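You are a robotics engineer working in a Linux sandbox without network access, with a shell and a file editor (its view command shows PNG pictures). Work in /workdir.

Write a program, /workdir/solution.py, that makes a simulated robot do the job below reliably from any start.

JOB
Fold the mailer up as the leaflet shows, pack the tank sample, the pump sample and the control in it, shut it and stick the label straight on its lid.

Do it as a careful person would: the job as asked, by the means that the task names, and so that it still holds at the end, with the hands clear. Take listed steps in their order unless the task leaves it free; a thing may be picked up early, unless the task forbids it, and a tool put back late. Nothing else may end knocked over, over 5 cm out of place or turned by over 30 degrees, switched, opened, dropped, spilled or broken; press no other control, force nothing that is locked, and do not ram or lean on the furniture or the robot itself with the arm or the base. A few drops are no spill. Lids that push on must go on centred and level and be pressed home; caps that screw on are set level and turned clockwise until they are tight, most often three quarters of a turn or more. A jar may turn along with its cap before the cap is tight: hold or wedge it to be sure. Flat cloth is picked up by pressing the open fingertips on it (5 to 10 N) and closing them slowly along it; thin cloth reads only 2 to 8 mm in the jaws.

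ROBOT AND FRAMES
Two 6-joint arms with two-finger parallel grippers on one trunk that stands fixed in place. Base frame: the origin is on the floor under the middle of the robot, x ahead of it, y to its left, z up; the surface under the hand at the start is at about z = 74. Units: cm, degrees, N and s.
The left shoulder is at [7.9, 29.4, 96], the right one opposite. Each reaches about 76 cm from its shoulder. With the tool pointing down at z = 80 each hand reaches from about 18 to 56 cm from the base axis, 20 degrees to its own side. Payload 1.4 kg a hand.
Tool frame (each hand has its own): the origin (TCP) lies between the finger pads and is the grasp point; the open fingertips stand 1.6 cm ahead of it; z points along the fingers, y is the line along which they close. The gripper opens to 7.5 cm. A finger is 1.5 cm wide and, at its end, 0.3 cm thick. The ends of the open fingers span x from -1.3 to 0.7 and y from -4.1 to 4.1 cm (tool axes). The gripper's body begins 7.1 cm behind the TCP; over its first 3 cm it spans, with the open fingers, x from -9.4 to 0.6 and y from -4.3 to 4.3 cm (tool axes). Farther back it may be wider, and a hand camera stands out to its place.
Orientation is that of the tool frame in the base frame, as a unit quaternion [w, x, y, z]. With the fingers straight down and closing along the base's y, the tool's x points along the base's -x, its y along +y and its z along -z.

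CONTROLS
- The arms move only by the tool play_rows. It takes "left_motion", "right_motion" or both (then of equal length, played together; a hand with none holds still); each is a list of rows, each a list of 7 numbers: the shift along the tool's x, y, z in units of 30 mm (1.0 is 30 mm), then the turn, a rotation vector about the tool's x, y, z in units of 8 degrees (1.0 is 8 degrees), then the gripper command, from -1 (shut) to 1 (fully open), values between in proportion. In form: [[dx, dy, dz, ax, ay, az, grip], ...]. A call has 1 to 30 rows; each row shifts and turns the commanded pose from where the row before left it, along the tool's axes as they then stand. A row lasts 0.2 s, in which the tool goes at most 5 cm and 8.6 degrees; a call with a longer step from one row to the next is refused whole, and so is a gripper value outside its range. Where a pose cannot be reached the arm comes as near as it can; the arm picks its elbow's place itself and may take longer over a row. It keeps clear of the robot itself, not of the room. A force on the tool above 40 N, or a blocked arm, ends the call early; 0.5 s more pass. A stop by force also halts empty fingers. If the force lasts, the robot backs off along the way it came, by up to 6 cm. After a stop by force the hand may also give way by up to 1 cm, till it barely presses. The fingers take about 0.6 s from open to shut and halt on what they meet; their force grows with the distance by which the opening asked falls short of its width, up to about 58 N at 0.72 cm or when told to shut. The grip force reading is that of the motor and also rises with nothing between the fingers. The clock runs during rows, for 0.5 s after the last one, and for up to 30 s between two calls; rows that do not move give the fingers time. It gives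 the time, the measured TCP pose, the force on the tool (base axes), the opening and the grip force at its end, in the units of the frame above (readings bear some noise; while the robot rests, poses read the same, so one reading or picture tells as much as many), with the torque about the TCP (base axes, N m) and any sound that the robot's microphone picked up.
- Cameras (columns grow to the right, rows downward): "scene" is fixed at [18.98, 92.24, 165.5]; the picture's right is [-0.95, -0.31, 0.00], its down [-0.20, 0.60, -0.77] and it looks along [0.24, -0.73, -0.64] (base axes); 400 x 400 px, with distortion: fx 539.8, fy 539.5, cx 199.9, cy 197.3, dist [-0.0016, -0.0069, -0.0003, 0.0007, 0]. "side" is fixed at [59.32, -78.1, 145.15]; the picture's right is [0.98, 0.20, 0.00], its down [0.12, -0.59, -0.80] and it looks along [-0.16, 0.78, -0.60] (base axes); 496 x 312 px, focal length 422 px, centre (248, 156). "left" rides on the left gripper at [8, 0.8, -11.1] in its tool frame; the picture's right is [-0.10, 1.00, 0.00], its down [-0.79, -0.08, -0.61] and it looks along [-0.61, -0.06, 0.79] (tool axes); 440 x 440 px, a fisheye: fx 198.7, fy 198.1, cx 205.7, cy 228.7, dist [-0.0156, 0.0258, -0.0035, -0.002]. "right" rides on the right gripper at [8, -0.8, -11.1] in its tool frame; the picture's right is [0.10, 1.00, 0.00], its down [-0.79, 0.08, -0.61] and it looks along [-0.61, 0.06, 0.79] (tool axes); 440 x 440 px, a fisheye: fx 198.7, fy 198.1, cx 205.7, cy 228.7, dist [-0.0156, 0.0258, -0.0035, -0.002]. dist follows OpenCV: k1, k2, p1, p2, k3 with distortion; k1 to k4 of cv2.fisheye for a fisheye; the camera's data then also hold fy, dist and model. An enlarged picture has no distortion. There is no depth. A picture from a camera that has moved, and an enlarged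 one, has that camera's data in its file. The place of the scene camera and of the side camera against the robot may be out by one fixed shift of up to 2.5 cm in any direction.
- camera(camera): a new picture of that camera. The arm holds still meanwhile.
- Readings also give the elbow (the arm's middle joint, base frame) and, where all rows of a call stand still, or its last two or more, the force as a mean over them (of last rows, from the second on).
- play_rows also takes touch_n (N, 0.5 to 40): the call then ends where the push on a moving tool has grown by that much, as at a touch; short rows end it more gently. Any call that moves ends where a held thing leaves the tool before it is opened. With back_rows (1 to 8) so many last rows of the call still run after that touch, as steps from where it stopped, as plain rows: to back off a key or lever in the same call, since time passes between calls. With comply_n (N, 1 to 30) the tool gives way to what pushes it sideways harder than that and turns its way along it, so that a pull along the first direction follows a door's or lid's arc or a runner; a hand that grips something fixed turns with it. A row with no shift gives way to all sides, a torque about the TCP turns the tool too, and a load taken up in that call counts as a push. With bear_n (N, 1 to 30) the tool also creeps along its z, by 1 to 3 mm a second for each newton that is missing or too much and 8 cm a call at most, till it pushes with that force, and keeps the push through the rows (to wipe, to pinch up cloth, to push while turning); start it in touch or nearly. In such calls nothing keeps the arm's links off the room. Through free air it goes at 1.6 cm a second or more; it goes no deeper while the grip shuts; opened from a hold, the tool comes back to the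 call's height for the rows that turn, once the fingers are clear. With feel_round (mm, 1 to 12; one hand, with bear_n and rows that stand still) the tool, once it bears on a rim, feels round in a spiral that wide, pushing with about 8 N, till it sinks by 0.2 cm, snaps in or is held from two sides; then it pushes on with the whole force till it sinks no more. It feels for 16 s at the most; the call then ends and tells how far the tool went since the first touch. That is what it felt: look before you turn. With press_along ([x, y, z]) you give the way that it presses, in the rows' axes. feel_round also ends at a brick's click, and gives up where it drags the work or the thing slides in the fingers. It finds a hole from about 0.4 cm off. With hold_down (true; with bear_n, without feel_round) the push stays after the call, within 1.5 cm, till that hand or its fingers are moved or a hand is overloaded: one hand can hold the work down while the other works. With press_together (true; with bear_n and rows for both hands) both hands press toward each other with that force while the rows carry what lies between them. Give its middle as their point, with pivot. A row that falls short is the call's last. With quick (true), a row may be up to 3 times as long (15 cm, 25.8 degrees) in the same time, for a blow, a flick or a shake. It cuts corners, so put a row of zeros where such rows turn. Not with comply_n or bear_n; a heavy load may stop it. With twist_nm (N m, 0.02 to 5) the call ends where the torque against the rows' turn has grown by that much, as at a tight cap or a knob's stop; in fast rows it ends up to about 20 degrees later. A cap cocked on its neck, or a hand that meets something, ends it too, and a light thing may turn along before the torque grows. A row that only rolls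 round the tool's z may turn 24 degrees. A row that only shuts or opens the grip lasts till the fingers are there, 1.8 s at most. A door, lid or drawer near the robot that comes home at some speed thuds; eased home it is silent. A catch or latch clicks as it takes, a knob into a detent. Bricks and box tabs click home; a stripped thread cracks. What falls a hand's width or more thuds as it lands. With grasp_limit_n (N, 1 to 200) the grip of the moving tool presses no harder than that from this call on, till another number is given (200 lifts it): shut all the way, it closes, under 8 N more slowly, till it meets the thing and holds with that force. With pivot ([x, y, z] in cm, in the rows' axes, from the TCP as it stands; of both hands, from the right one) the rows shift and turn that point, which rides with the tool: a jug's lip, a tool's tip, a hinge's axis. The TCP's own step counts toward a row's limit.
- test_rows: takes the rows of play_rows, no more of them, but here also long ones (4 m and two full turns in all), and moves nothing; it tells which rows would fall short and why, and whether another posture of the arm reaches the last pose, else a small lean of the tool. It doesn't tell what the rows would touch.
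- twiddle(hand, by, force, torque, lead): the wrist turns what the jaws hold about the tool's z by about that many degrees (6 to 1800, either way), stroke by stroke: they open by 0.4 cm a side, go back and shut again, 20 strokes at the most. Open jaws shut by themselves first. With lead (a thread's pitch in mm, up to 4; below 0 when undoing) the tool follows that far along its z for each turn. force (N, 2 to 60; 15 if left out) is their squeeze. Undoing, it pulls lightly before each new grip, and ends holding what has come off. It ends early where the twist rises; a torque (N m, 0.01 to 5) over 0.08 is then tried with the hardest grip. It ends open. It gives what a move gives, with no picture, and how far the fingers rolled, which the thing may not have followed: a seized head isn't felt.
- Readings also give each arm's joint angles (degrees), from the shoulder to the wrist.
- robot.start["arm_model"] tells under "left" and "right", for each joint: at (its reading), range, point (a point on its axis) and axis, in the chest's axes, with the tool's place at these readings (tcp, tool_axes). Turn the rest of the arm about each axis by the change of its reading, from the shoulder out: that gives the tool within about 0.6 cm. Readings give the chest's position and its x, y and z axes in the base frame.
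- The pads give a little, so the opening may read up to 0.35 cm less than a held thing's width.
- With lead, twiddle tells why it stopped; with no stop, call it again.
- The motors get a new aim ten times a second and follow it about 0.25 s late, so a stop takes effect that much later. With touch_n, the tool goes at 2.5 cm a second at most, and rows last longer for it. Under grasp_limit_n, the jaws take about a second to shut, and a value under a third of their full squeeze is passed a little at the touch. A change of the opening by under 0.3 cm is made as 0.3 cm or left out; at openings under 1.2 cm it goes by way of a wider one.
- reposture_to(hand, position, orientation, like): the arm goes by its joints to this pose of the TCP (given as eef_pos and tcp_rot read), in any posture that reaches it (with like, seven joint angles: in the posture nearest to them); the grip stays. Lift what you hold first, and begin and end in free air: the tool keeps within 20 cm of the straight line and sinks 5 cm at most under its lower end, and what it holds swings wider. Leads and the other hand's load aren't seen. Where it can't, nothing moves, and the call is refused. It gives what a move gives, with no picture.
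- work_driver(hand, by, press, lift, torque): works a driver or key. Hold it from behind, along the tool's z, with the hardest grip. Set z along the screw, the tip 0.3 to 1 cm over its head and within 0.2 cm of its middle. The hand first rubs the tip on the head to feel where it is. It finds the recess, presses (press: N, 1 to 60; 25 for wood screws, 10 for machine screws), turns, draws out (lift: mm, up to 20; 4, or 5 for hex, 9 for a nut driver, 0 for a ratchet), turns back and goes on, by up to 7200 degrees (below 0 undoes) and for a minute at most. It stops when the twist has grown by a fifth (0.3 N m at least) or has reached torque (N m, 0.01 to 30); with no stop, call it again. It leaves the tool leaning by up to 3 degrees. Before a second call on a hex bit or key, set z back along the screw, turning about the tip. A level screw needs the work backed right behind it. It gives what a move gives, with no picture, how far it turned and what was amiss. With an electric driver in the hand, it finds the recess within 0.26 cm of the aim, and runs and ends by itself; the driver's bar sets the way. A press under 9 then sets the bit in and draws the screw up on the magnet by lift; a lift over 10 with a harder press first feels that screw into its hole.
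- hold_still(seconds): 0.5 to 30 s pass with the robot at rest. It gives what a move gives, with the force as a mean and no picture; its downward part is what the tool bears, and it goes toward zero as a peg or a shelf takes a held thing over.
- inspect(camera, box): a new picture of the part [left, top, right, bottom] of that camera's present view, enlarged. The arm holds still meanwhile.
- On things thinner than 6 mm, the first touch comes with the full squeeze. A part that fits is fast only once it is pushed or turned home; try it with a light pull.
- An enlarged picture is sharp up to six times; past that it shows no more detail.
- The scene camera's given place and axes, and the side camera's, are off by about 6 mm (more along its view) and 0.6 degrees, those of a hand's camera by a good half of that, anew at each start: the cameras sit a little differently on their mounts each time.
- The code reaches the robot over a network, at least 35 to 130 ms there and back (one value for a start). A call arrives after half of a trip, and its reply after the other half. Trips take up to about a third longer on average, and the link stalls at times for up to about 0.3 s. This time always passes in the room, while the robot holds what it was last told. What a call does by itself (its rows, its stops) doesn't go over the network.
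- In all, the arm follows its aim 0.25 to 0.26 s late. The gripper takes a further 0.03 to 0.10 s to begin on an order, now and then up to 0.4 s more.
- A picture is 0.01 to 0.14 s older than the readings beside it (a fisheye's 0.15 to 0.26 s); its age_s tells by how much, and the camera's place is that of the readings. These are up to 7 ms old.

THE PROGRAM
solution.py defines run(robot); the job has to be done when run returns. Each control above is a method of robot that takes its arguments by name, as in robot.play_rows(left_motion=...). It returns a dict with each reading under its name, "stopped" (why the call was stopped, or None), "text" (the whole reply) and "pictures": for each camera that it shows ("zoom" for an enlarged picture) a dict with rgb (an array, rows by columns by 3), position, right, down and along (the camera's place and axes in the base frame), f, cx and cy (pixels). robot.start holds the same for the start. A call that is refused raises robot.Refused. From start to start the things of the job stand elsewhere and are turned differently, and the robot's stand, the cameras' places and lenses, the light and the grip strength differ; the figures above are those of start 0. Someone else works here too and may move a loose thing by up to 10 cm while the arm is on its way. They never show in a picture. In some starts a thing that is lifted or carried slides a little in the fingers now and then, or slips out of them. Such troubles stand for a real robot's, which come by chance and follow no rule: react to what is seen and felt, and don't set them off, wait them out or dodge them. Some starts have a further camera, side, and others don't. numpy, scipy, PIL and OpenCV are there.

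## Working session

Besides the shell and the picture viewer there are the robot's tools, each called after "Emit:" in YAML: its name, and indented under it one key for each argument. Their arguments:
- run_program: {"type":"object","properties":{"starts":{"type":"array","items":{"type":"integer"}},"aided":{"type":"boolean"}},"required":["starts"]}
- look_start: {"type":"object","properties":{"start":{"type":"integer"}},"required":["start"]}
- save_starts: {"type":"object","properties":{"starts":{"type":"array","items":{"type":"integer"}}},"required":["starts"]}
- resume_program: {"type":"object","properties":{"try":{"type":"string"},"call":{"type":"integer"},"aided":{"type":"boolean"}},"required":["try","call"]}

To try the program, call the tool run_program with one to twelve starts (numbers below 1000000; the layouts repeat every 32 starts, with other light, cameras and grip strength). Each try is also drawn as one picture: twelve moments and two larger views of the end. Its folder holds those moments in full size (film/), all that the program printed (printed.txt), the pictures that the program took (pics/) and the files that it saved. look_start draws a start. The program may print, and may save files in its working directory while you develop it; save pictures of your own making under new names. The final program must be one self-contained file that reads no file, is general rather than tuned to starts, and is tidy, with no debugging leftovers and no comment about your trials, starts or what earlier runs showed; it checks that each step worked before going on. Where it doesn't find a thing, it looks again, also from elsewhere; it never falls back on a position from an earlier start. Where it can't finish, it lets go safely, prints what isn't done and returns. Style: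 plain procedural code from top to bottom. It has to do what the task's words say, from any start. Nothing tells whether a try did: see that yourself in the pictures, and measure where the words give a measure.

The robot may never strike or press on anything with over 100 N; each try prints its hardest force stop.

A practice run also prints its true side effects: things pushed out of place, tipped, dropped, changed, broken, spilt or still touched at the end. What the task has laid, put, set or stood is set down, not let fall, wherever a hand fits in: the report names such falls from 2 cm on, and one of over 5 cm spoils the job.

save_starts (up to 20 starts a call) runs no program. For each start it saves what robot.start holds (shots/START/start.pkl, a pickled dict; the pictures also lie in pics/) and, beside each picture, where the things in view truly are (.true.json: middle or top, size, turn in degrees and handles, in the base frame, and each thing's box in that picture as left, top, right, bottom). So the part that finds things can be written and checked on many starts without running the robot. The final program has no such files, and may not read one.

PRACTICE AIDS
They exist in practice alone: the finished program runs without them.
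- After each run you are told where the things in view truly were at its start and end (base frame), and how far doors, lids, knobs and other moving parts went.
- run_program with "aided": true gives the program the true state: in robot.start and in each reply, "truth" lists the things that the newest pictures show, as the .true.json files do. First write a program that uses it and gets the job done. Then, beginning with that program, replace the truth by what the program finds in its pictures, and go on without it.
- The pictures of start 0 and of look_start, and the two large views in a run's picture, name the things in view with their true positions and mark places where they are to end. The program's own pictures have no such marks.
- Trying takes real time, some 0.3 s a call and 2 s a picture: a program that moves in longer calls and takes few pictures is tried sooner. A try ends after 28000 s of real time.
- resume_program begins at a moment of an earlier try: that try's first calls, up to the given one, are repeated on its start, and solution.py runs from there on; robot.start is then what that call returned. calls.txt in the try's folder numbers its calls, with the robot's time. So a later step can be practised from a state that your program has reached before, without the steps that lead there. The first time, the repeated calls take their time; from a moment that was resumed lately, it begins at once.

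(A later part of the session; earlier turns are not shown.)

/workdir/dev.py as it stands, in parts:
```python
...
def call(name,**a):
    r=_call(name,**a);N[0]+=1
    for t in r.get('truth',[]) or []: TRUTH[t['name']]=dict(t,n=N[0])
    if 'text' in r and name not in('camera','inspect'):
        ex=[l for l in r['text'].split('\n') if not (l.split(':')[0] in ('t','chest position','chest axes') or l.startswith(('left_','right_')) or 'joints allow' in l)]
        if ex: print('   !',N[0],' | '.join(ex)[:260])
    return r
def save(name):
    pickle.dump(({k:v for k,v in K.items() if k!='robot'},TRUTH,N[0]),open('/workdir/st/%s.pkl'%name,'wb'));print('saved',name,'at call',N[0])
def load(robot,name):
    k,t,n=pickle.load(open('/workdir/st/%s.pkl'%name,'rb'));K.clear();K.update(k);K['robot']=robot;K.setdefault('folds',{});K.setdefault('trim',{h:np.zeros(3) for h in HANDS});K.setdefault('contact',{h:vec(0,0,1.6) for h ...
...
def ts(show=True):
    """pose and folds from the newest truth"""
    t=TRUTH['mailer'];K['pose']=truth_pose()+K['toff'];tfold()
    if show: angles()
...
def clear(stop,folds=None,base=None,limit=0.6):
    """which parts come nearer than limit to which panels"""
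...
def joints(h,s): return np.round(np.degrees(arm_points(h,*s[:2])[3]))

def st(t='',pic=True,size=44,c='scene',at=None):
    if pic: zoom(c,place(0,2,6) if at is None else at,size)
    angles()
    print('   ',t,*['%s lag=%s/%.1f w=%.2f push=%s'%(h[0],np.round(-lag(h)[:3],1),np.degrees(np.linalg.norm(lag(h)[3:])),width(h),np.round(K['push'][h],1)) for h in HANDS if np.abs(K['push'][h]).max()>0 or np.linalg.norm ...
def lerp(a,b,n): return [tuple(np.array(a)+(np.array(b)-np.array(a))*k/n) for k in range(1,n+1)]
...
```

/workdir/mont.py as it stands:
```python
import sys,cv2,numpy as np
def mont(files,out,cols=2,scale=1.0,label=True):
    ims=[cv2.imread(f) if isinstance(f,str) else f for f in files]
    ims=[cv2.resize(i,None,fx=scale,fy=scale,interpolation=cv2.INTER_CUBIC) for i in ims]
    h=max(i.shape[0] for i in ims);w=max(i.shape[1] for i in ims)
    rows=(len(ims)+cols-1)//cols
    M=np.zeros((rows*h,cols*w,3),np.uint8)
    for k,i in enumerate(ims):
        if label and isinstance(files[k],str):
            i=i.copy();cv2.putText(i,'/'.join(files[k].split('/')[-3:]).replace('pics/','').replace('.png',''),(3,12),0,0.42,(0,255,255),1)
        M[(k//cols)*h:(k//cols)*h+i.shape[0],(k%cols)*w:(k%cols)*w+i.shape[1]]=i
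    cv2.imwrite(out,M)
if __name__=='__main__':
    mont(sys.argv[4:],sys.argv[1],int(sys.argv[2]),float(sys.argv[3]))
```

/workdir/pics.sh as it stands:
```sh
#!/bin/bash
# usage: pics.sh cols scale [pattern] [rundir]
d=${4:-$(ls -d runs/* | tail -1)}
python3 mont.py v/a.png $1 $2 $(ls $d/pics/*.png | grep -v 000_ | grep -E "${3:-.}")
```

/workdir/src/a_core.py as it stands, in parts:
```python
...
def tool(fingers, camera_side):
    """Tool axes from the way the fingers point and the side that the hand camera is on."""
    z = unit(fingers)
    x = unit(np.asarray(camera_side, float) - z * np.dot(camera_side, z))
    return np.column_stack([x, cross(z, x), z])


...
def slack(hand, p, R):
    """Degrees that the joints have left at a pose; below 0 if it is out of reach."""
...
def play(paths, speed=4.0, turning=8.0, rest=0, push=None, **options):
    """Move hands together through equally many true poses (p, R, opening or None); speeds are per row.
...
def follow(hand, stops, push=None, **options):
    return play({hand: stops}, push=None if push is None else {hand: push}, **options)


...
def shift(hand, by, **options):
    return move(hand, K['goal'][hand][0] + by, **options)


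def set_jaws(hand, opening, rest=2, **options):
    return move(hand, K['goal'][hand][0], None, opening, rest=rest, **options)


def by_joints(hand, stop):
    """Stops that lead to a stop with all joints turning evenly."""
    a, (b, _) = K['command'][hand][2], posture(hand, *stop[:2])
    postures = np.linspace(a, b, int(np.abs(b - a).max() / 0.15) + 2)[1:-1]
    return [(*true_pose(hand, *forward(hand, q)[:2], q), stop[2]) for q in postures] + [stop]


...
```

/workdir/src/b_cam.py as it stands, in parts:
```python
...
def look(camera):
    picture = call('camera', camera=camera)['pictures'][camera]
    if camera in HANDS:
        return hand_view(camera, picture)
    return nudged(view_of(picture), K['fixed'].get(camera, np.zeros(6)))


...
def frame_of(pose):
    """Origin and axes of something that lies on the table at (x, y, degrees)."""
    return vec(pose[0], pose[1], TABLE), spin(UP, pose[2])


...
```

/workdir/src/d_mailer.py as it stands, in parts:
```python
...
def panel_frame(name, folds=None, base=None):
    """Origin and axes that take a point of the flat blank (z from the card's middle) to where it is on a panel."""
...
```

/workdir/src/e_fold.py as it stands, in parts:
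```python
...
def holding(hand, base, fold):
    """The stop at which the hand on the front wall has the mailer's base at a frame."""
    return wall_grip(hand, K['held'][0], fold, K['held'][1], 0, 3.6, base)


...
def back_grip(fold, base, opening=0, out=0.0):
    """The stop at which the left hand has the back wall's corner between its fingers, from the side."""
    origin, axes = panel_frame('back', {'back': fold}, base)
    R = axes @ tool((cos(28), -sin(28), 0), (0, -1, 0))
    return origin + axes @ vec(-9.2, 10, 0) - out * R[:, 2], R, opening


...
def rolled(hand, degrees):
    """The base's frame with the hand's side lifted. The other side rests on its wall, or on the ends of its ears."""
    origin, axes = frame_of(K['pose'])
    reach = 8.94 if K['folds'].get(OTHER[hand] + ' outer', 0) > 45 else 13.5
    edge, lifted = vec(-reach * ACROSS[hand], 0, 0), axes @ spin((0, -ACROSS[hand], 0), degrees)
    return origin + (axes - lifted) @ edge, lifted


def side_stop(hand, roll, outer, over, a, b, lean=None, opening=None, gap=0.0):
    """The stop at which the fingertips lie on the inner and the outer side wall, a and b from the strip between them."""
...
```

Emit:
resume_program:
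  try: "041_start29"
  call: 95
  aided: true

```text
start 29: the program ran to its end; ended at 179 s after 26 calls; force stops 0; side effects: lab box front is still touched; lab box right side is still touched; lab box right inner is still touched; picture: runs/043_start29/film.png
truly, at the start (base frame, cm): mailer middle [39.6, -6.9, 74.1], turned -90.0 degrees; tank sample middle [58.1, 24.5, 75.7], turned -67.0 degrees; mailer inside top [40.0, -6.9, 74.3], turned -90.0 degrees; pump sample middle [47.1, 17.0, 75.7], turned -46.0 degrees; control middle [58.3, 9.7, 75.7], turned 124.0 degrees; label middle [48.1, -35.8, 81.5], turned -74.0 degrees; mailer right outer wall middle [39.6, -18.6, 74.1], turned to -0.0 degrees (shut 90.0, open 0.0); mailer right front ear middle [31.7, -17.6, 74.1], turned to -0.0 degrees (shut 90.0, open 0.0); mailer right wall top middle [39.6, -21.9, 74.1], turned to -0.0 degrees (shut 90.0, open 0.0); red lead middle [38.4, 56.0, 74.2]; mailer right inner wall middle [39.6, -25.0, 74.1], turned to -0.0 degrees (shut 90.0, open 0.0); white lead middle [38.4, 44.0, 74.2]; mailer front wall middle [31.6, -6.9, 74.1], turned to 0.0 degrees (shut 90.0, open 0.0); mailer right back ear middle [47.5, -17.6, 74.1], turned to 0.0 degrees (shut 90.0, open 0.0); mailer back wall middle [47.7, -6.9, 74.1], turned to -0.0 degrees (shut 90.0, open 0.0); red plug middle [50.4, 53.8, 74.6], turned -90.0 degrees
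truly, at the end (base frame, cm): mailer middle [42.6, -3.3, 74.1], turned -86.0 degrees; tank sample middle [58.1, 24.5, 75.7], turned -67.0 degrees; mailer inside top [43.0, -3.3, 74.3], turned -86.0 degrees; pump sample middle [50.0, 17.8, 75.7], turned -44.0 degrees; control middle [58.3, 9.7, 75.7], turned 124.0 degrees; label middle [48.1, -35.8, 81.5], turned -74.0 degrees; mailer right wall top middle [43.3, -12.2, 80.2], turned to 45.0 degrees (shut 90.0, open 0.0); mailer right inner wall middle [43.1, -10.1, 78.4], turned to 95.8 degrees (shut 90.0, open 0.0); mailer right outer wall middle [43.3, -12.3, 77.1], turned to 87.0 degrees (shut 90.0, open 0.0); mailer right front ear middle [40.3, -12.1, 77.0], turned to 89.1 degrees (shut 90.0, open 0.0); mailer right back ear middle [47.9, -11.6, 77.7], turned to 87.7 degrees (shut 90.0, open 0.0); mailer front wall middle [37.4, -3.7, 77.0], turned to 87.8 degrees (shut 90.0, open 0.0); mailer left front ear middle [36.5, 7.0, 76.9], turned to -0.8 degrees (shut 90.0, open 0.0); mailer left outer wall middle [41.7, 8.4, 74.2], turned to 0.9 degrees (shut 90.0, open 0.0); mailer back wall middle [49.2, -2.8, 76.7], turned to 59.5 degrees (shut 90.0, open 0.0); mailer right lid wing middle [53.9, -12.3, 83.5], turned to 1.2 degrees (shut 90.0, open 0.0)
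truly, parts that move: mailer right outer wall turns from 90 (shut) to 0 (open) degrees: -0 at the start, -0 to 90.5 on the way, 87 at the end; mailer right front ear turns from 90 (shut) to 0 (open) degrees: -0 at the start, -0 to 90.3 on the way, 89.1 at the end; mailer right wall top turns from 90 (shut) to 0 (open) degrees: -0 at the start, -0 to 67.8 on the way, 45 at the end; mailer right inner wall turns from 90 (shut) to 0 (open) degrees: -0 at the start, -0 to 114.2 on the way, 95.8 at the end; mailer front wall turns from 90 (shut) to 0 (open) degrees: 0 at the start, 0 to 87.9 on the way, 87.8 at the end; mailer right back ear turns from 90 (shut) to 0 (open) degrees: 0 at the start, 0 to 97.4 on the way, 87.7 at the end; mailer back wall turns from 90 (shut) to 0 (open) degrees: -0 at the start, -0 to 59.5 on the way, 59.5 at the end; mailer left front ear turns from 90 (shut) to 0 (open) degrees: -1 at the start, -1 to -0.8 on the way, -0.8 at the end
.1 -0.1 0.1]/0.6 w=0.23 push=[0 0 -1 0 0 0] r lag=[0 -0.2 -0.5]/0.9 w=1.49 push=[0 0 0 0 0 0]
   T#105 [42.6, -3.3, 74.2] -86.0 0 Router=69 Rfrontear=87 Rwalltop=7 Rinner=6 front=87 Rbackear=76 back=55 ~Lbackear=-1 Lwalltop=1 ~Linner=3 ~Rlidwing=1
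    D l lag=[0.3 0.4 0.1]/0.5 w=0.23 push=[0 0 -1 0 0 0] r lag=[0.2 -0.2 0]/1.4 w=5.15 push=[0 0 0 0 0 0]
   T#108 [42.6, -3.3, 74.1] -86.0 0 Router=90 Rfrontear=90 Rwalltop=13 Rinner=7 front=88 Rbackear=91 ~back=55 ~Lbackear=-1 Lwalltop=1 ~Linner=3 Rlidwing=1
    (0, 70, 90, 3.8, 2) l lag=[0.2 0.4 -0.1]/0.6 w=0.23 push=[0 0 -14 0 0 0] r lag=[0.5 -0.9 -0.1]/1.9 w=5.15 push=[0 0 0 0 0 0]
   T#110 [42.6, -3.3, 74.1] -86.0 0 Router=90 Rfrontear=90 Rwalltop=68 Rinner=10 front=88 Rbackear=97 ~back=55 ~Lbackear=-1 Lwalltop=1 ~Linner=3 Rlidwing=1
    (0, 80, 110, 3.8, 3) l lag=[0.2 0.4 -0.1]/0.6 w=0.23 push=[0 0 -14 0 0 0] r lag=[0.8 -0.5 0.9]/2.5 w=4.82 push=[0 0 0 0 0 0]
   T#112 [42.6, -3.3, 74.1] -86.0 0 Router=84 Rfrontear=89 Rwalltop=55 Rinner=66 front=88 Rbackear=86 back=57 ~Lbackear=-1 ~Lwalltop=1 ~Linner=3 Rlidwing=1
    (0, 90, 130, 3.8, 3.5) l lag=[0.2 0.4 -0.1]/0.6 w=0.23 push=[0 0 -14 0 0 0] r lag=[1.2 0.4 1.2]/3.3 w=4.03 push=[0 0 0 0 0 0]
   T#114 [42.6, -3.3, 74.1] -86.0 0 Router=88 Rfrontear=89 Rwalltop=46 Rinner=100 front=88 Rbackear=89 back=58 ~Lbackear=-1 ~Lwalltop=1 ~Linner=3 Rlidwing=1
    (0, 90, 155, 3.8, 3.8) l lag=[0.2 0.4 -0.1]/0.6 w=0.23 push=[0 0 -14 0 0 0] r lag=[1.1 0.5 1.4]/3.4 w=2.48 push=[0 0 0 0 0 0]
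   T#116 [42.6, -3.3, 74.1] -86.0 0 Router=90 Rfrontear=89 Rwalltop=46 Rinner=114 front=88 Rbackear=90 back=58 ~Lbackear=-1 ~Lwalltop=1 ~Linner=3 Rlidwing=1
    (0, 90, 180, 4, 4) l lag=[0.2 0.4 -0.1]/0.7 w=0.23 push=[0 0 -14 0 0 0] r lag=[1.1 1.1 1.7]/4.2 w=1.65 push=[0 0 0 0 0 0]
saved preclick at call 116
   T#119 [42.6, -3.3, 74.1] -86.0 0 Router=90 Rfrontear=89 Rwalltop=46 Rinner=114 front=88 Rbackear=90 back=59 ~Lbackear=-1 ~Lwalltop=1 ~Linner=3 Rlidwing=1
    shut l lag=[0.2 0.4 -0.1]/0.7 w=0.23 push=[0 0 -14 0 0 0] r lag=[1.1 1.1 1.7]/4.0 w=1.65 push=[0 0 0 0 0 0]
   ! 120 right hand out of reach, approached as far as the arm can: row 1 (row 1: the arm can't take that pose from this posture; short by 0.0 cm and 4.0 degrees)
   T#121 [42.6, -3.3, 74.1] -86.0 0 Router=87 Rfrontear=89 Rwalltop=45 Rinner=96 front=88 Rbackear=88 back=60 ~Lbackear=-1 ~Lwalltop=1 ~Linner=3 Rlidwing=1
    open l lag=[0.2 0.4 -0.1]/0.7 w=0.23 push=[0 0 -14 0 0 0] r lag=[0 0 0]/0.0 w=3.04 push=[0 0 0 0 0 0]
```

```bash
cd /workdir; head -8 runs/043_start29/printed.txt | cut -c1-230; ./pics.sh 4 0.7 'right|zoom'
```

```text
   T#96 [42.2, -4.1, 74.2] -87.0 0 Rfrontear=75 Rwalltop=1 Rinner=1 front=87 Rbackear=66 back=55 Lfrontear=-1 ~Lbackear=-1 ~Rlidwing=1
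   T#99 [42.2, -3.7, 77.5] -87.0 14 Rfrontear=75 Rwalltop=1 Rinner=1 front=88 ~Rbackear=66 back=55 Louter=3 Lfrontear=-1 Lbackear=-1 Lwalltop=8 Linner=3 ~Rlidwing=1
    rolled l lag=[0.1 -0.2 0]/0.4 w=0.23 push=[0 0 -1 0 0 0] r lag=[0 0 -0.3]/0.4 w=0.00 push=[0 0 0 0 0 0]
   T#101 [42.2, -3.7, 77.5] -87.0 14 Router=1 Rfrontear=75 Rwalltop=1 Rinner=1 front=88 Rbackear=66 back=55 Louter=3 ~Lbackear=-1 Lwalltop=8 ~Linner=3 ~Rlidwing=1
    under l lag=[0.1 -0.2 0]/0.3 w=0.23 push=[0 0 -1 0 0 0] r lag=[0 -0.1 0]/0.3 w=0.00 push=[0 0 0 0 0 0]
   T#103 [42.3, -3.6, 77.0] -86.0 12 Router=20 Rfrontear=75 Rwalltop=9 Rinner=8 front=88 Rbackear=66 back=55 Louter=3 ~Lbackear=-1 Lwalltop=6 ~Linner=3 ~Rlidwing=1
    B l lag=[0.1 -0.1 0.1]/0.6 w=0.23 push=[0 0 -1 0 0 0] r lag=[0 -0.2 -0.5]/0.9 w=1.49 push=[0 0 0 0 0 0]
   T#105 [42.6, -3.3, 74.2] -86.0 0 Router=69 Rfrontear=87 Rwalltop=7 Rinner=6 front=87 Rbackear=76 back=55 ~Lbackear=-1 Lwalltop=1 ~Linner=3 ~Rlidwing=1
```

View /workdir/v/a.png

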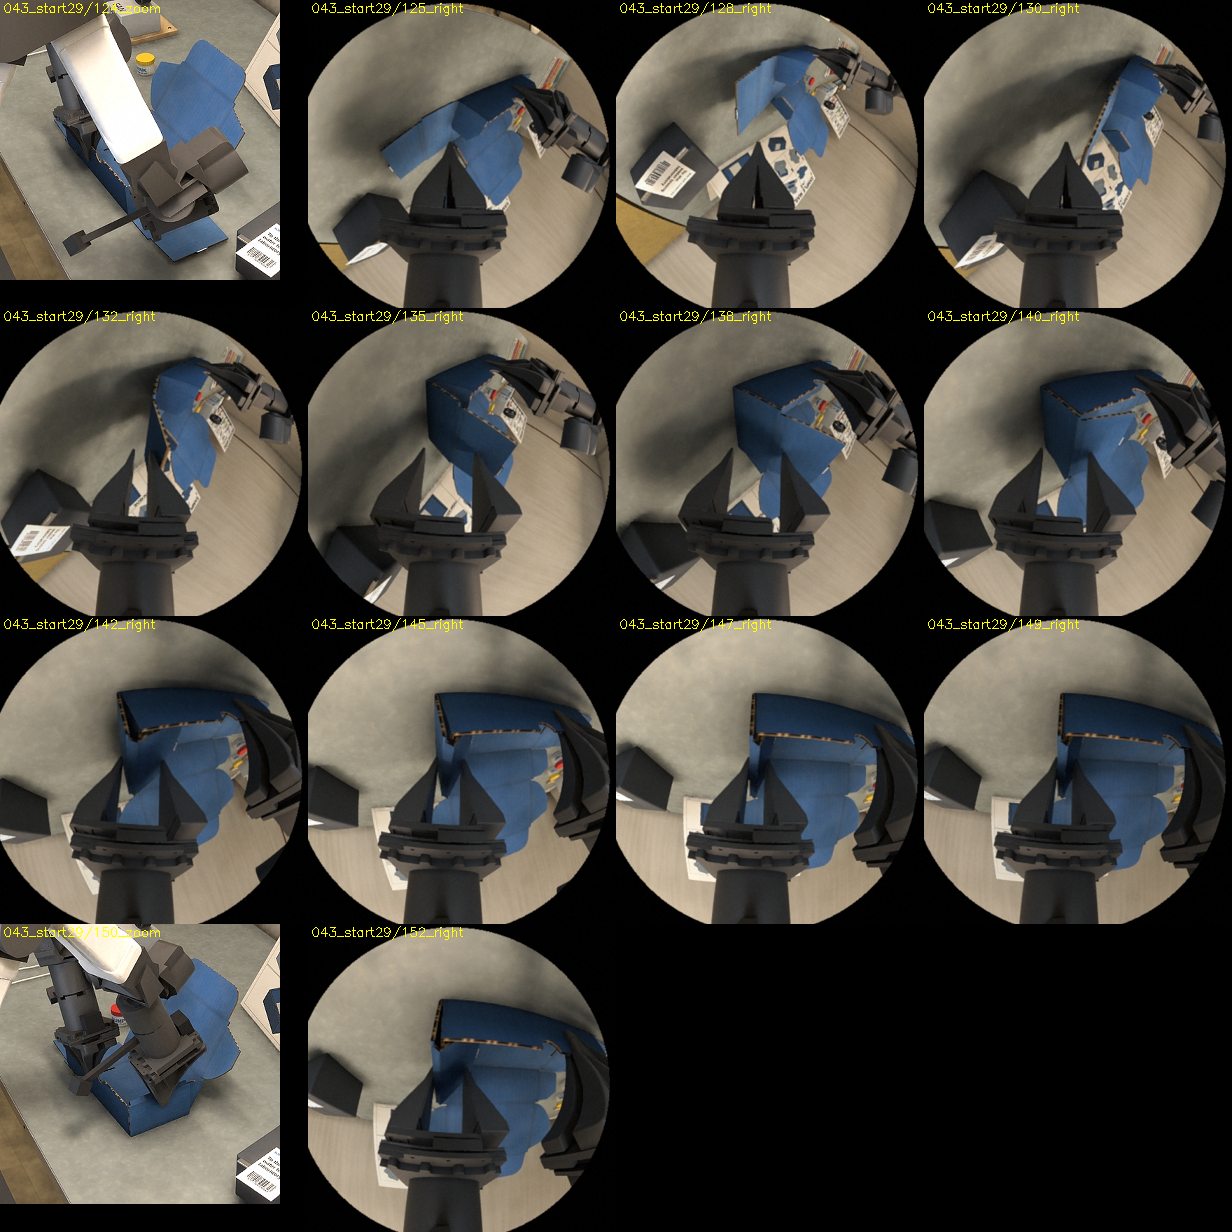

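```bash
cd /workdir; for r in 031 032 033 034; do echo == $r; cat runs/${r}_start29/solution.py | tail -n +3 | cut -c1-220 | head -24; grep -E "T#" runs/${r}_start29/printed.txt | cut -c1-110 | head -14; done
```

```text
== 031
def run(robot):
    load(robot,'pried')
    h='right';X=3.5
    def take():
        ts(False);a=max(K['folds']['front'],62)
        p,R,_=wall_grip(h,X,a,0,height=4.0)
        follow(h,[(p-R[:,2]*5,R,4.5),(p,R,4.5)],speed=2);set_jaws(h,0);ts();return a
    def go(a,b):
        follow(h,[wall_grip(h,X,t) for t in np.linspace(a,b,8)[1:]],push=-4*UP,turning=5);sh('at %d'%b,h);angles()
    def leave(b):
        r=0.6*(b-13);a=max(62,r+3)
        follow(h,[wall_grip(h,X,t) for t in np.linspace(b,a,5)[1:]],turning=6,push=0);set_jaws(h,4.5)
        shift(h,-K['goal'][h][1][:,2]*5);print('REST');ts()
    a=take();go(a,100);call('hold_still',seconds=25);sh('held',h);angles();leave(100)
    a=take();go(a,100);go(100,60);go(60,100);go(100,60);go(60,100);leave(100)
    a=take();go(a,125);leave(125)
    a=take();go(a,55);set_jaws(h,4.5);shift(h,-K['goal'][h][1][:,2]*5);print('REST');ts()
    follow(h,[tip_at(place(X,-1,9),tool(-UP,way(1,0,0))),tip_at(place(X,-3,3),tool(-UP,way(1,0,0)))]);
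   T#60 [43.1, -6.6, 74.2] -90.0 0 front=61
   T#61 [43.2, -6.6, 74.1] -90.0 0 front=99
   T#62 [43.2, -6.6, 74.1] -90.0 0 front=99
   T#65 [43.4, -6.5, 74.2] -90.0 0 front=56
   T#67 [43.4, -6.5, 74.1] -90.0 0 front=62
   T#68 [43.4, -6.4, 74.1] -90.0 0 front=99
   T#69 [43.5, -6.4, 74.1] -90.0 0 front=60
   T#70 [43.5, -6.4, 74.1] -90.0 0 front=99
   T#71 [43.5, -6.4, 74.1] -90.0 0 front=60
   T#72 [43.5, -6.4, 74.1] -90.0 0 front=99
   T#75 [43.5, -6.4, 74.2] -90.0 0 front=56
   T#77 [43.5, -6.4, 74.2] -90.0 0 front=62
   T#78 [47.6, -4.8, 74.2] -92.0 0 front=112
   T#81 [44.5, -5.9, 74.2] -92.0 0 front=61
== 032
def run(robot):
    load(robot,'pried')
    h='right';X=5
    R=leaning(h,25,0,(0,1,0));R=leaning(h,25,0,(0,-1,0))
    follow(h,[tip_at(place(X,-10,9),R)])
    hold_down('left',-5,3.5,leaning('left',30));sh('hold','left');ts()
    for top in (125,145,160,175):
        follow(h,[tip_at(place(X,-10,7),R),tip_at(place(X,-10,3.5),R),tip_at(place(X,-7,3.5),R)],speed=2)
        for a,b in ((80,110),(120,top)):
            follow(h,[tip_at(on_panel('front',X,-9.4,-0.35,{'front':t}),R) for t in np.linspace(a,b,5)],speed=1,push=3*way(0,sin(b),cos(b)));sh('push',h);ts()
        follow(h,[tip_at(on_panel('front',X,-9.4,-0.35,{'front':t}),R) for t in np.linspace(top,85,5)]+[tip_at(place(X,-9,4),R)],push=0,speed=1.5);print('REST');ts()
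    let_up('left');save('frontflat')
   T#62 [42.6, -6.8, 74.1] -90.0 0 front=51
   T#64 [42.6, -6.8, 74.1] -90.0 0 front=108
   T#65 [42.7, -6.8, 74.1] -90.0 0 front=127
   T#66 [42.7, -6.8, 74.1] -90.0 0 front=58
   T#68 [42.7, -6.8, 74.1] -90.0 0 front=118
   T#69 [42.7, -6.8, 74.1] -89.0 0 Rfrontear=-1 front=135 Lfrontear=-1
   T#70 [42.7, -6.8, 74.1] -89.0 0 Rfrontear=-1 front=72 Lfrontear=-1
   T#72 [42.7, -6.8, 74.1] -89.0 0 Rfrontear=-1 front=119 Lfrontear=-1
   T#73 [42.7, -6.8, 74.1] -89.0 0 Rfrontear=-6 front=138 Lfrontear=-6
   T#74 [42.7, -6.8, 74.1] -89.0 0 front=74
   T#76 [42.7, -6.8, 74.2] -89.0 0 front=120
   T#77 [42.8, -6.9, 74.1] -89.0 0 Rfrontear=-12 front=141 Lfrontear=-12
   T#78 [42.8, -6.9, 74.1] -89.0 0 Rfrontear=-1 front=75 Lfrontear=-1
== 033
def run(robot):
    load(robot,'cal396');rng=np.random.default_rng(1);log=[]
    play({h:[(vec(33,24*SIDE[h],90),tool((0.1,-0.5*SIDE[h],-1),(-1,0,0)),1.0)] for h in HANDS})
    def rand(h,near):
        s=SIDE[h]
        while True:
            az=rng.uniform(60,300) if rng.random()<0.75 else rng.uniform(0,360)
            R=tool((rng.uniform(0,1.5) if near else rng.uniform(-0.3,0.6),-s*rng.uniform(-0.1,1.5),-1),(cos(az),s*sin(az),0))
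            p=vec(rng.uniform(20,36),s*rng.uniform(-2,22),rng.uniform(76,88)) if near else vec(rng.uniform(32,46),s*rng.uniform(0,12),rng.uniform(76,86))
            if slack(h,p,R)>5: return p,R,1.0
    def plate(P): return np.hypot(np.maximum(P[:,0]-15,0),np.maximum(np.abs(P[:,2]-88)-3,0))
    n=0
    while n<300:
        s=rand('right',True);P,_,_,_=arm_points('right',*s)
        if not 1.5<plate(P).min()<9: continue
        log.append((None,s,tryrows({'right':[s]})));n+=1
    n=0
    while n<500:
        a,b=rand('left',False),rand('right',False)
        d=np.linalg.norm(arm_points('left',*a)[0][:,None]-arm_points('right',*b)[0][None],axis=2).min()
        if not 2<d<13: continue
        log.append((a,b,tryrows({'left':[a],'right':[b]})));n+=1
    pickle.dump(log,open('/workdir/st/coll.pkl','wb'))
== 034
def st(t):
    zoom('scene',vec(42,0,86),45);angles()
    for h in HANDS: sh(t,h);print('      push',K['push'][h])
def run(robot):
    load(robot,'pried');tsync()
    f0=K['folds']['front']
    take_wall('right',4.5,10,f0+8);st('taken')
    W=vec(37,-2,-70)
    def both(tau,f,b,l,w=0,out=0,z=10):
        base=aloft(W,z,17,f-tau);return holding('right',base,f),lid_grip(dict(front=f,back=b,lid=l),base,w,out)
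    def go(steps,**o):
        S=[both(*s) for s in steps];ok=play({'right':[s[0] for s in S],'left':[s[1] for s in S]},**o);assert ok
    def lerp(a,b,n): return [tuple(np.array(a)+(np.array(b)-np.array(a))*k/n) for k in range(1,n+1)]
    shift('right',1.5*UP,speed=1)
    follow('right',[both(f0,f0,0,0)[0]],speed=2,turning=5);st('aloft')
    a=both(f0,f0,0,0,OPEN,12)[1]
    assert follow('left',[(a[0]+12*UP,a[1],OPEN),a]);look('left')
    go([(f0,f0,0,0,OPEN,0)],speed=2);st('forked');look('left')
    go([(f0,f0,0,0,0,0)],rest=2);st('clamped');save('clamped')
    go(lerp((f0,f0,0,0),(100,138,20,-10),6),speed=2,turning=6);st('p1')
    pull_in(HANDS);st('p1b')
    pull_in(HANDS);st('p1c')
    go(lerp((100,138,20,-10),(85,90,138,-50),6),speed=2,turning=6,push={h:np.zeros(3) for h in HANDS});st('p2')
    pull_in(HANDS);st('p2b')
   T#59 [42.6, -6.8, 74.2] -90.0 0 front=51
   T#63 [43.1, -6.6, 74.2] -90.0 0 front=58
   T#66 [37.5, -1.5, 82.2] -70.0 22 front=37
   T#70 [37.5, -1.5, 82.2] -70.0 22 front=37 lid=1
   T#73 [37.5, -1.5, 82.2] -70.0 22 front=37 lid=1
   T#75 [37.8, -1.3, 82.3] -69.0 25 front=80 back=4 ~lid=1
   T#77 [37.8, -1.3, 82.2] -69.0 25 front=80 back=4 ~lid=1
   T#79 [37.7, -1.4, 82.2] -70.0 25 front=80 back=4 ~lid=1
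   T#81 [37.8, -1.5, 82.2] -70.0 25 front=67 back=4 ~lid=1
   T#83 [37.8, -1.6, 82.3] -70.0 25 front=66 back=4 ~lid=1
   T#85 [37.7, -1.5, 82.4] -70.0 25 front=66 back=4 ~lid=1
   T#87 [37.8, -1.7, 82.2] -70.0 24 front=58 back=3 ~lid=1
   T#89 [37.8, -1.6, 82.2] -70.0 24 front=58 back=3 ~lid=1
```

```bash
cd /workdir; cat >> dev.py <<'E'
def raise_side(h,hold):
    o=OTHER[h]
    def go(steps,**k): assert play({h:[side_stop(h,*s) for s in steps],o:[hold(rolled(h,s[0])) for s in steps]},**k)
    p,R,w=side_stop(h,15,0,0,7.5,0,65,SHUT,1.6)
    follow(h,[(p+7*UP,R,w)])
    follow(o,[hold(rolled(h,r)) for r in(5,10,15)],push=-1*UP,turning=5)
    A=(15,0,0,3.2,0,65,SHUT,2.0);B=(12,20,15,3.2,0,62,SHUT,0.2);C=(4,55,15,3.3,0,55,SHUT,0.2);D=(0,70,15,3.5,0,55,SHUT,0.2);E=(0,90,25,3.5,0,55,SHUT,0.2)
    follow(h,[(p,R,w),side_stop(h,*A)],speed=2)
    go(lerp(A,B,2)+lerp(B,C,3)+[D],speed=1.5)
    shift(o,0,push=-12*UP)
    follow(h,[side_stop(h,*s) for s in lerp(D,E,3)],speed=1,push=3*way(-ACROSS[h],0,0),rest=1);look(h);st('raised',False)
    follow(h,[side_stop(h,0,t,10,3.5,0,55,SHUT,0.2) for t in(75,60,45,35)],speed=1.5,push=0);look(h);st('rest',False)
def roll_over(h,start=45):
    s=ACROSS[h]
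    follow(h,[side_stop(h,0,t,10,4,0,55,5,0.2) for t in np.linspace(start,88,5)],speed=1.5,push=2*way(-s,0,0))
    for v0,v1,L0,L1 in((10,50,55,52),(50,90,52,45)):
        follow(h,[side_stop(h,0,90,v,4,0,L,5.4,0.1) for v,L in lerp((v0,L0),(v1,L1),3)],speed=1,push=5*way(-s*cos(v1),0,-sin(v1)),rest=1);look(h);st(str(v1),False)
    for v0,v1 in((90,125),(125,155),(155,180)):
        follow(h,[side_stop(h,0,90,v,4,3.8) for v, in lerp((v0,),(v1,),3)],speed=1,turning=4,push=-(3+4*sin(v1))*UP,rest=1);look(h);st(str(v1),False)
E
cat > solution.py <<'E'
import sys; sys.path.insert(0,'/workdir')
from dev import *
def run(robot):
    load(robot,'earsR');look('right');ts()
    h,o='right','left'
    raise_side(h,lambda base:holding(o,base,88))
    follow(o,[holding(o,frame_of(K['pose']),f) for f in(80,74)],push=0);set_jaws(o,3.5);shift(o,-7*K['goal'][o][1][:,2]);look(h);ts();save('raisedR')
    b=K['folds']['back'];base=frame_of(K['pose']);a=back_grip(b,base,5,7)
    assert follow(o,by_joints(o,(a[0]+6*UP,*a[1:]))+[a]);assert follow(o,[back_grip(b,base,5)],speed=2);set_jaws(o,0)
    follow(o,[back_grip(f,base) for f in np.linspace(b,90,4)[1:]],push=-10*UP,turning=5,rest=1);look(h);st('back held',False);ts(False);save('backheld')
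    roll_over(h,35);save('preclick')
    set_jaws(h,0);look(h);st('shut',True)
    call('hold_still',seconds=3);look(h);st('wait',False)
    set_jaws(h,2.5);look(h);st('open',False)
E
```

```text
(no output)
```

Emit:
resume_program:
  try: "041_start29"
  call: 95
  aided: true

```text
start 29: the program crashed; ended at 178 s after 15 calls; force stops 0; side effects: lab box left dust is still touched; picture: runs/044_start29/film.png
truly, at the start (base frame, cm): mailer middle [39.6, -6.9, 74.1], turned -90.0 degrees; tank sample middle [58.1, 24.5, 75.7], turned -67.0 degrees; mailer inside top [40.0, -6.9, 74.3], turned -90.0 degrees; pump sample middle [47.1, 17.0, 75.7], turned -46.0 degrees; control middle [58.3, 9.7, 75.7], turned 124.0 degrees; label middle [48.1, -35.8, 81.5], turned -74.0 degrees; mailer right outer wall middle [39.6, -18.6, 74.1], turned to -0.0 degrees (shut 90.0, open 0.0); mailer right front ear middle [31.7, -17.6, 74.1], turned to -0.0 degrees (shut 90.0, open 0.0); mailer right wall top middle [39.6, -21.9, 74.1], turned to -0.0 degrees (shut 90.0, open 0.0); red lead middle [38.4, 56.0, 74.2]; mailer right inner wall middle [39.6, -25.0, 74.1], turned to -0.0 degrees (shut 90.0, open 0.0); white lead middle [38.4, 44.0, 74.2]; mailer front wall middle [31.6, -6.9, 74.1], turned to 0.0 degrees (shut 90.0, open 0.0); mailer right back ear middle [47.5, -17.6, 74.1], turned to 0.0 degrees (shut 90.0, open 0.0); mailer back wall middle [47.7, -6.9, 74.1], turned to -0.0 degrees (shut 90.0, open 0.0); red plug middle [50.4, 53.8, 74.6], turned -90.0 degrees
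truly, at the end (base frame, cm): mailer middle [43.0, -3.4, 75.2], turned -86.0 degrees; tank sample middle [58.1, 24.5, 75.7], turned -67.0 degrees; mailer inside top [43.4, -3.4, 75.3], turned -86.0 degrees; pump sample middle [50.0, 17.8, 75.7], turned -44.0 degrees; control middle [58.3, 9.7, 75.7], turned 124.0 degrees; label middle [48.1, -35.8, 81.5], turned -74.0 degrees; mailer right inner wall middle [45.3, -18.8, 81.6], turned to 1.4 degrees (shut 90.0, open 0.0); mailer left lid wing middle [55.3, 7.2, 81.5], turned to -0.8 degrees (shut 90.0, open 0.0); mailer right wall top middle [44.7, -16.6, 79.3], turned to 1.3 degrees (shut 90.0, open 0.0); mailer right outer wall middle [44.1, -14.3, 77.2], turned to 43.5 degrees (shut 90.0, open 0.0); mailer right front ear middle [40.4, -12.7, 79.2], turned to 74.5 degrees (shut 90.0, open 0.0); mailer left back ear middle [49.4, 7.7, 76.0], turned to -1.2 degrees (shut 90.0, open 0.0); mailer right back ear middle [49.3, -12.4, 77.5], turned to 66.3 degrees (shut 90.0, open 0.0); mailer lid middle [55.9, -2.6, 81.5], turned to -0.1 degrees (shut 90.0, open 0.0); mailer tuck flap middle [61.4, -2.3, 86.6], turned to -0.0 degrees (shut 90.0, open 0.0); mailer left outer wall middle [42.3, 8.3, 75.3], turned to 0.8 degrees (shut 90.0, open 0.0)
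truly, parts that move: mailer right outer wall turns from 90 (shut) to 0 (open) degrees: -0 at the start, -0 to 90.4 on the way, 43.5 at the end; mailer right front ear turns from 90 (shut) to 0 (open) degrees: -0 at the start, -0 to 90 on the way, 74.5 at the end; mailer right wall top turns from 90 (shut) to 0 (open) degrees: -0 at the start, -0 to 12 on the way, 1.3 at the end; mailer right inner wall turns from 90 (shut) to 0 (open) degrees: -0 at the start, -0 to 10.1 on the way, 1.4 at the end; mailer front wall turns from 90 (shut) to 0 (open) degrees: 0 at the start, 0 to 87.8 on the way, 71.6 at the end; mailer right back ear turns from 90 (shut) to 0 (open) degrees: 0 at the start, 0 to 90.6 on the way, 66.3 at the end; mailer back wall turns from 90 (shut) to 0 (open) degrees: -0 at the start, -0 to 55.1 on the way, 55.1 at the end; mailer left front ear turns from 90 (shut) to 0 (open) degrees: -1 at the start, -1 to -0.8 on the way, -0.8 at the end
   T#96 [42.2, -4.1, 74.2] -87.0 0 Rfrontear=75 Rwalltop=1 Rinner=1 front=87 Rbackear=66 back=55 Lfrontear=-1 ~Lbackear=-1 ~Rlidwing=1
   T#103 [42.6, -3.5, 74.1] -86.0 0 Router=90 Rfrontear=90 Rwalltop=12 Rinner=10 front=88 Rbackear=91 ~back=55 ~Lbackear=-1 Lwalltop=1 ~Linner=3 Rlidwing=1
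    raised l lag=[0.2 0.2 -0.1]/0.3 w=0.23 push=[0 0 -12 0 0 0] r lag=[-0.2 0.5 0.2]/1.2 w=0.00 push=[-0.1 3 0 0 0 0]
   T#105 [42.6, -3.5, 74.1] -86.0 0 Router=44 Rfrontear=83 Rwalltop=1 Rinner=1 front=88 Rbackear=66 back=55 ~Lbackear=-1 Lwalltop=1 ~Linner=3 ~Rlidwing=1
    rest l lag=[0.2 0.2 -0.1]/0.3 w=0.23 push=[0 0 -12 0 0 0] r lag=[-0.1 0.2 0]/0.2 w=0.00 push=[0 0 0 0 0 0]
   T#109 [42.7, -3.7, 74.1] -86.0 0 Router=44 Rfrontear=75 Rwalltop=1 Rinner=1 front=72 Rbackear=66 ~back=55 ~Lbackear=-1 Lwalltop=1 ~Linner=3 Rlidwing=1
saved raisedR at call 109
   ! 110 left hand out of reach, approached as far as the arm can: row 14 (row 14: the arm can't take that pose from this posture; short by 0.7 cm and 3.0 degrees)
Traceback (most recent call last):
  File "solution.py", line 9, in run
    assert follow(o,by_joints(o,(a[0]+6*UP,*a[1:]))+[a]);assert follow(o,[back_grip(b,base,5)],speed=2);set_jaws(o,0)
           ~~~~~~^^^^^^^^^^^^^^^^^^^^^^^^^^^^^^^^^^^^^^^
AssertionError
```

```bash
cd /workdir; cat > planC.py <<'E'
from dev import *
load(None,'raisedR');ts();base=frame_of(K['pose'])
def bg(fold,ang,cam,out=0,w=5):
    origin, axes = panel_frame('back', {'back': fold}, base)
    R = axes @ tool((cos(ang), -sin(ang), 0), (0, cam, 0))
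    return origin + axes @ vec(-9.2, 10, 0) - out * R[:, 2], R, w
for cam in(-1,1):
  for ang in (28,40):
    for f,out in((55,7),(55,0),(68,7),(68,0),(90,0)):
        s=bg(f,ang,cam,out);print(cam,ang,f,out,'%.0f'%slack('left',*s[:2]),joints('left',s),clear(s,{'back':f},limit=1))
E
python3 planC.py
```

```text
   T#109 [42.7, -3.7, 74.1] -86.0 0 Router=44 Rfrontear=75 Rwalltop=1 Rinner=1 front=72 Rbackear=66 ~back=55 ~Lbackear=-1 Lwalltop=1 ~Linner=3 Rlidwing=1
-1 28 55 7 -3 [5 89 11 88 24 -72] []
-1 28 55 0 12 [13 75 46 60 22 -55] ['body-left wing 0.6']
-1 28 68 7 15 [6 60 65 58 25 -70] []
-1 28 68 0 16 [14 60 74 34 26 -53] ['body-left wing 0.6']
-1 28 90 0 24 [16 45 104 -1 34 -54] ['body-left wing 0.6']
-1 40 55 7 8 [9 77 30 80 34 -71] []
-1 40 55 0 11 [15 80 32 77 32 -60] ['body-lid 0.9', 'body-left wing 0.0']
-1 40 68 7 15 [10 65 49 73 36 -70] []
-1 40 68 0 26 [16 64 59 54 36 -60] ['body-lid 0.9', 'body-left wing 0.0']
-1 40 90 0 35 [20 44 97 14 45 -58] ['body-lid 0.9', 'body-left wing 0.0']
1 28 55 7 12 [1 77 54 76 25 98] ['body-table 0.2']
1 28 55 0 -12 [9 118 2 88 22 110] ['fm-table -1.0', 'body-table -2.5', 'body-left inner 0.0']
1 28 68 7 16 [2 64 76 52 26 100] []
1 28 68 0 0 [10 65 84 27 25 118] ['fm-table -0.2', 'body-table -1.6', 'body-left inner 0.0']
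1 28 90 0 0 [11 57 104 -5 31 118] ['fp-left inner 0.5', 'body-table 0.0', 'body-left inner 0.0']
1 40 55 7 0 [3 84 29 88 36 98] []
1 40 55 0 9 [10 77 52 70 33 109] ['fm-table 0.8', 'body-table -0.6']
1 40 68 7 18 [4 63 67 64 37 100] []
1 40 68 0 7 [11 65 75 45 36 111] ['body-table 0.6']
1 40 90 0 5 [12 52 101 9 42 113] []
```

View /workdir/runs/044_start29/film.png

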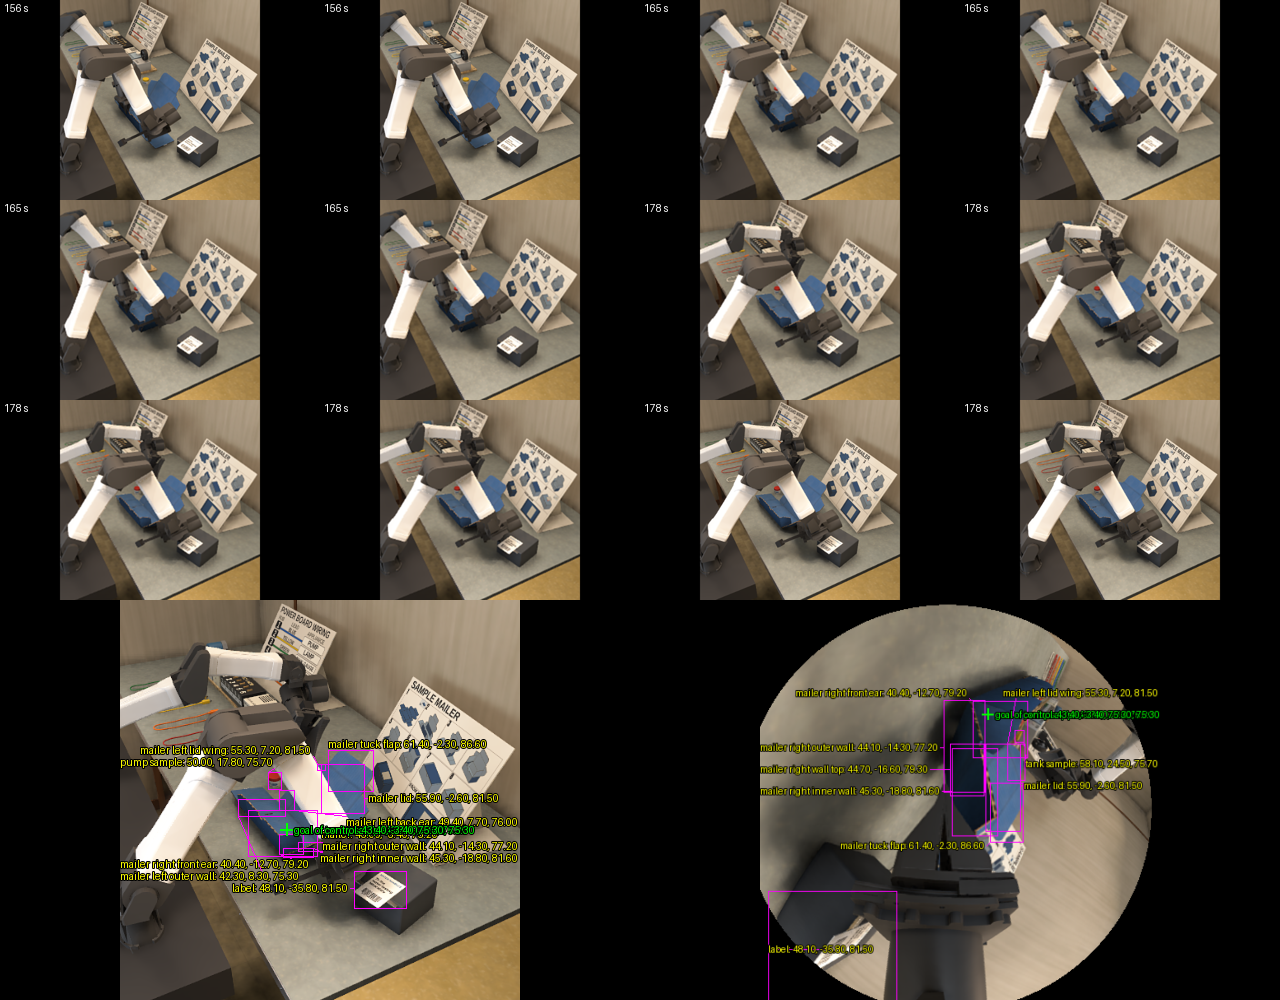

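```bash
cd /workdir; cat > solution.py <<'E'
import sys; sys.path.insert(0,'/workdir')
from dev import *
def run(robot):
    load(robot,'raisedR');look('right');ts()
    h,o='right','left'
    b=K['folds']['back'];base=frame_of(K['pose']);R=back_grip(78,base)[1];p=back_grip(b,base)[0]
    print(slack(o,p-7*R[:,2]+6*UP,R),slack(o,p-7*R[:,2],R),slack(o,p,R))
    assert follow(o,[(K['goal'][o][0]+vec(0,12,3),K['goal'][o][1],6.5)]);assert follow(o,by_joints(o,(p-7*R[:,2]+6*UP,R,6.5))+[(p-7*R[:,2],R,6.5)]);assert follow(o,[(p,R,6.5)],speed=2)
    follow(o,[back_grip(b+8,base,2)]);set_jaws(o,0)
    follow(o,[back_grip(f,base) for f in np.linspace(b+8,90,4)[1:]],push=-10*UP,turning=5,rest=1);look(h);st('back held',False);ts(False);save('backheld')
    roll_over(h,35);save('preclick')
    set_jaws(h,0);look(h);st('shut',True)
    call('hold_still',seconds=3);look(h);st('wait',False)
    set_jaws(h,2.5);look(h);st('open',False)
E
```

```text
(no output)
```

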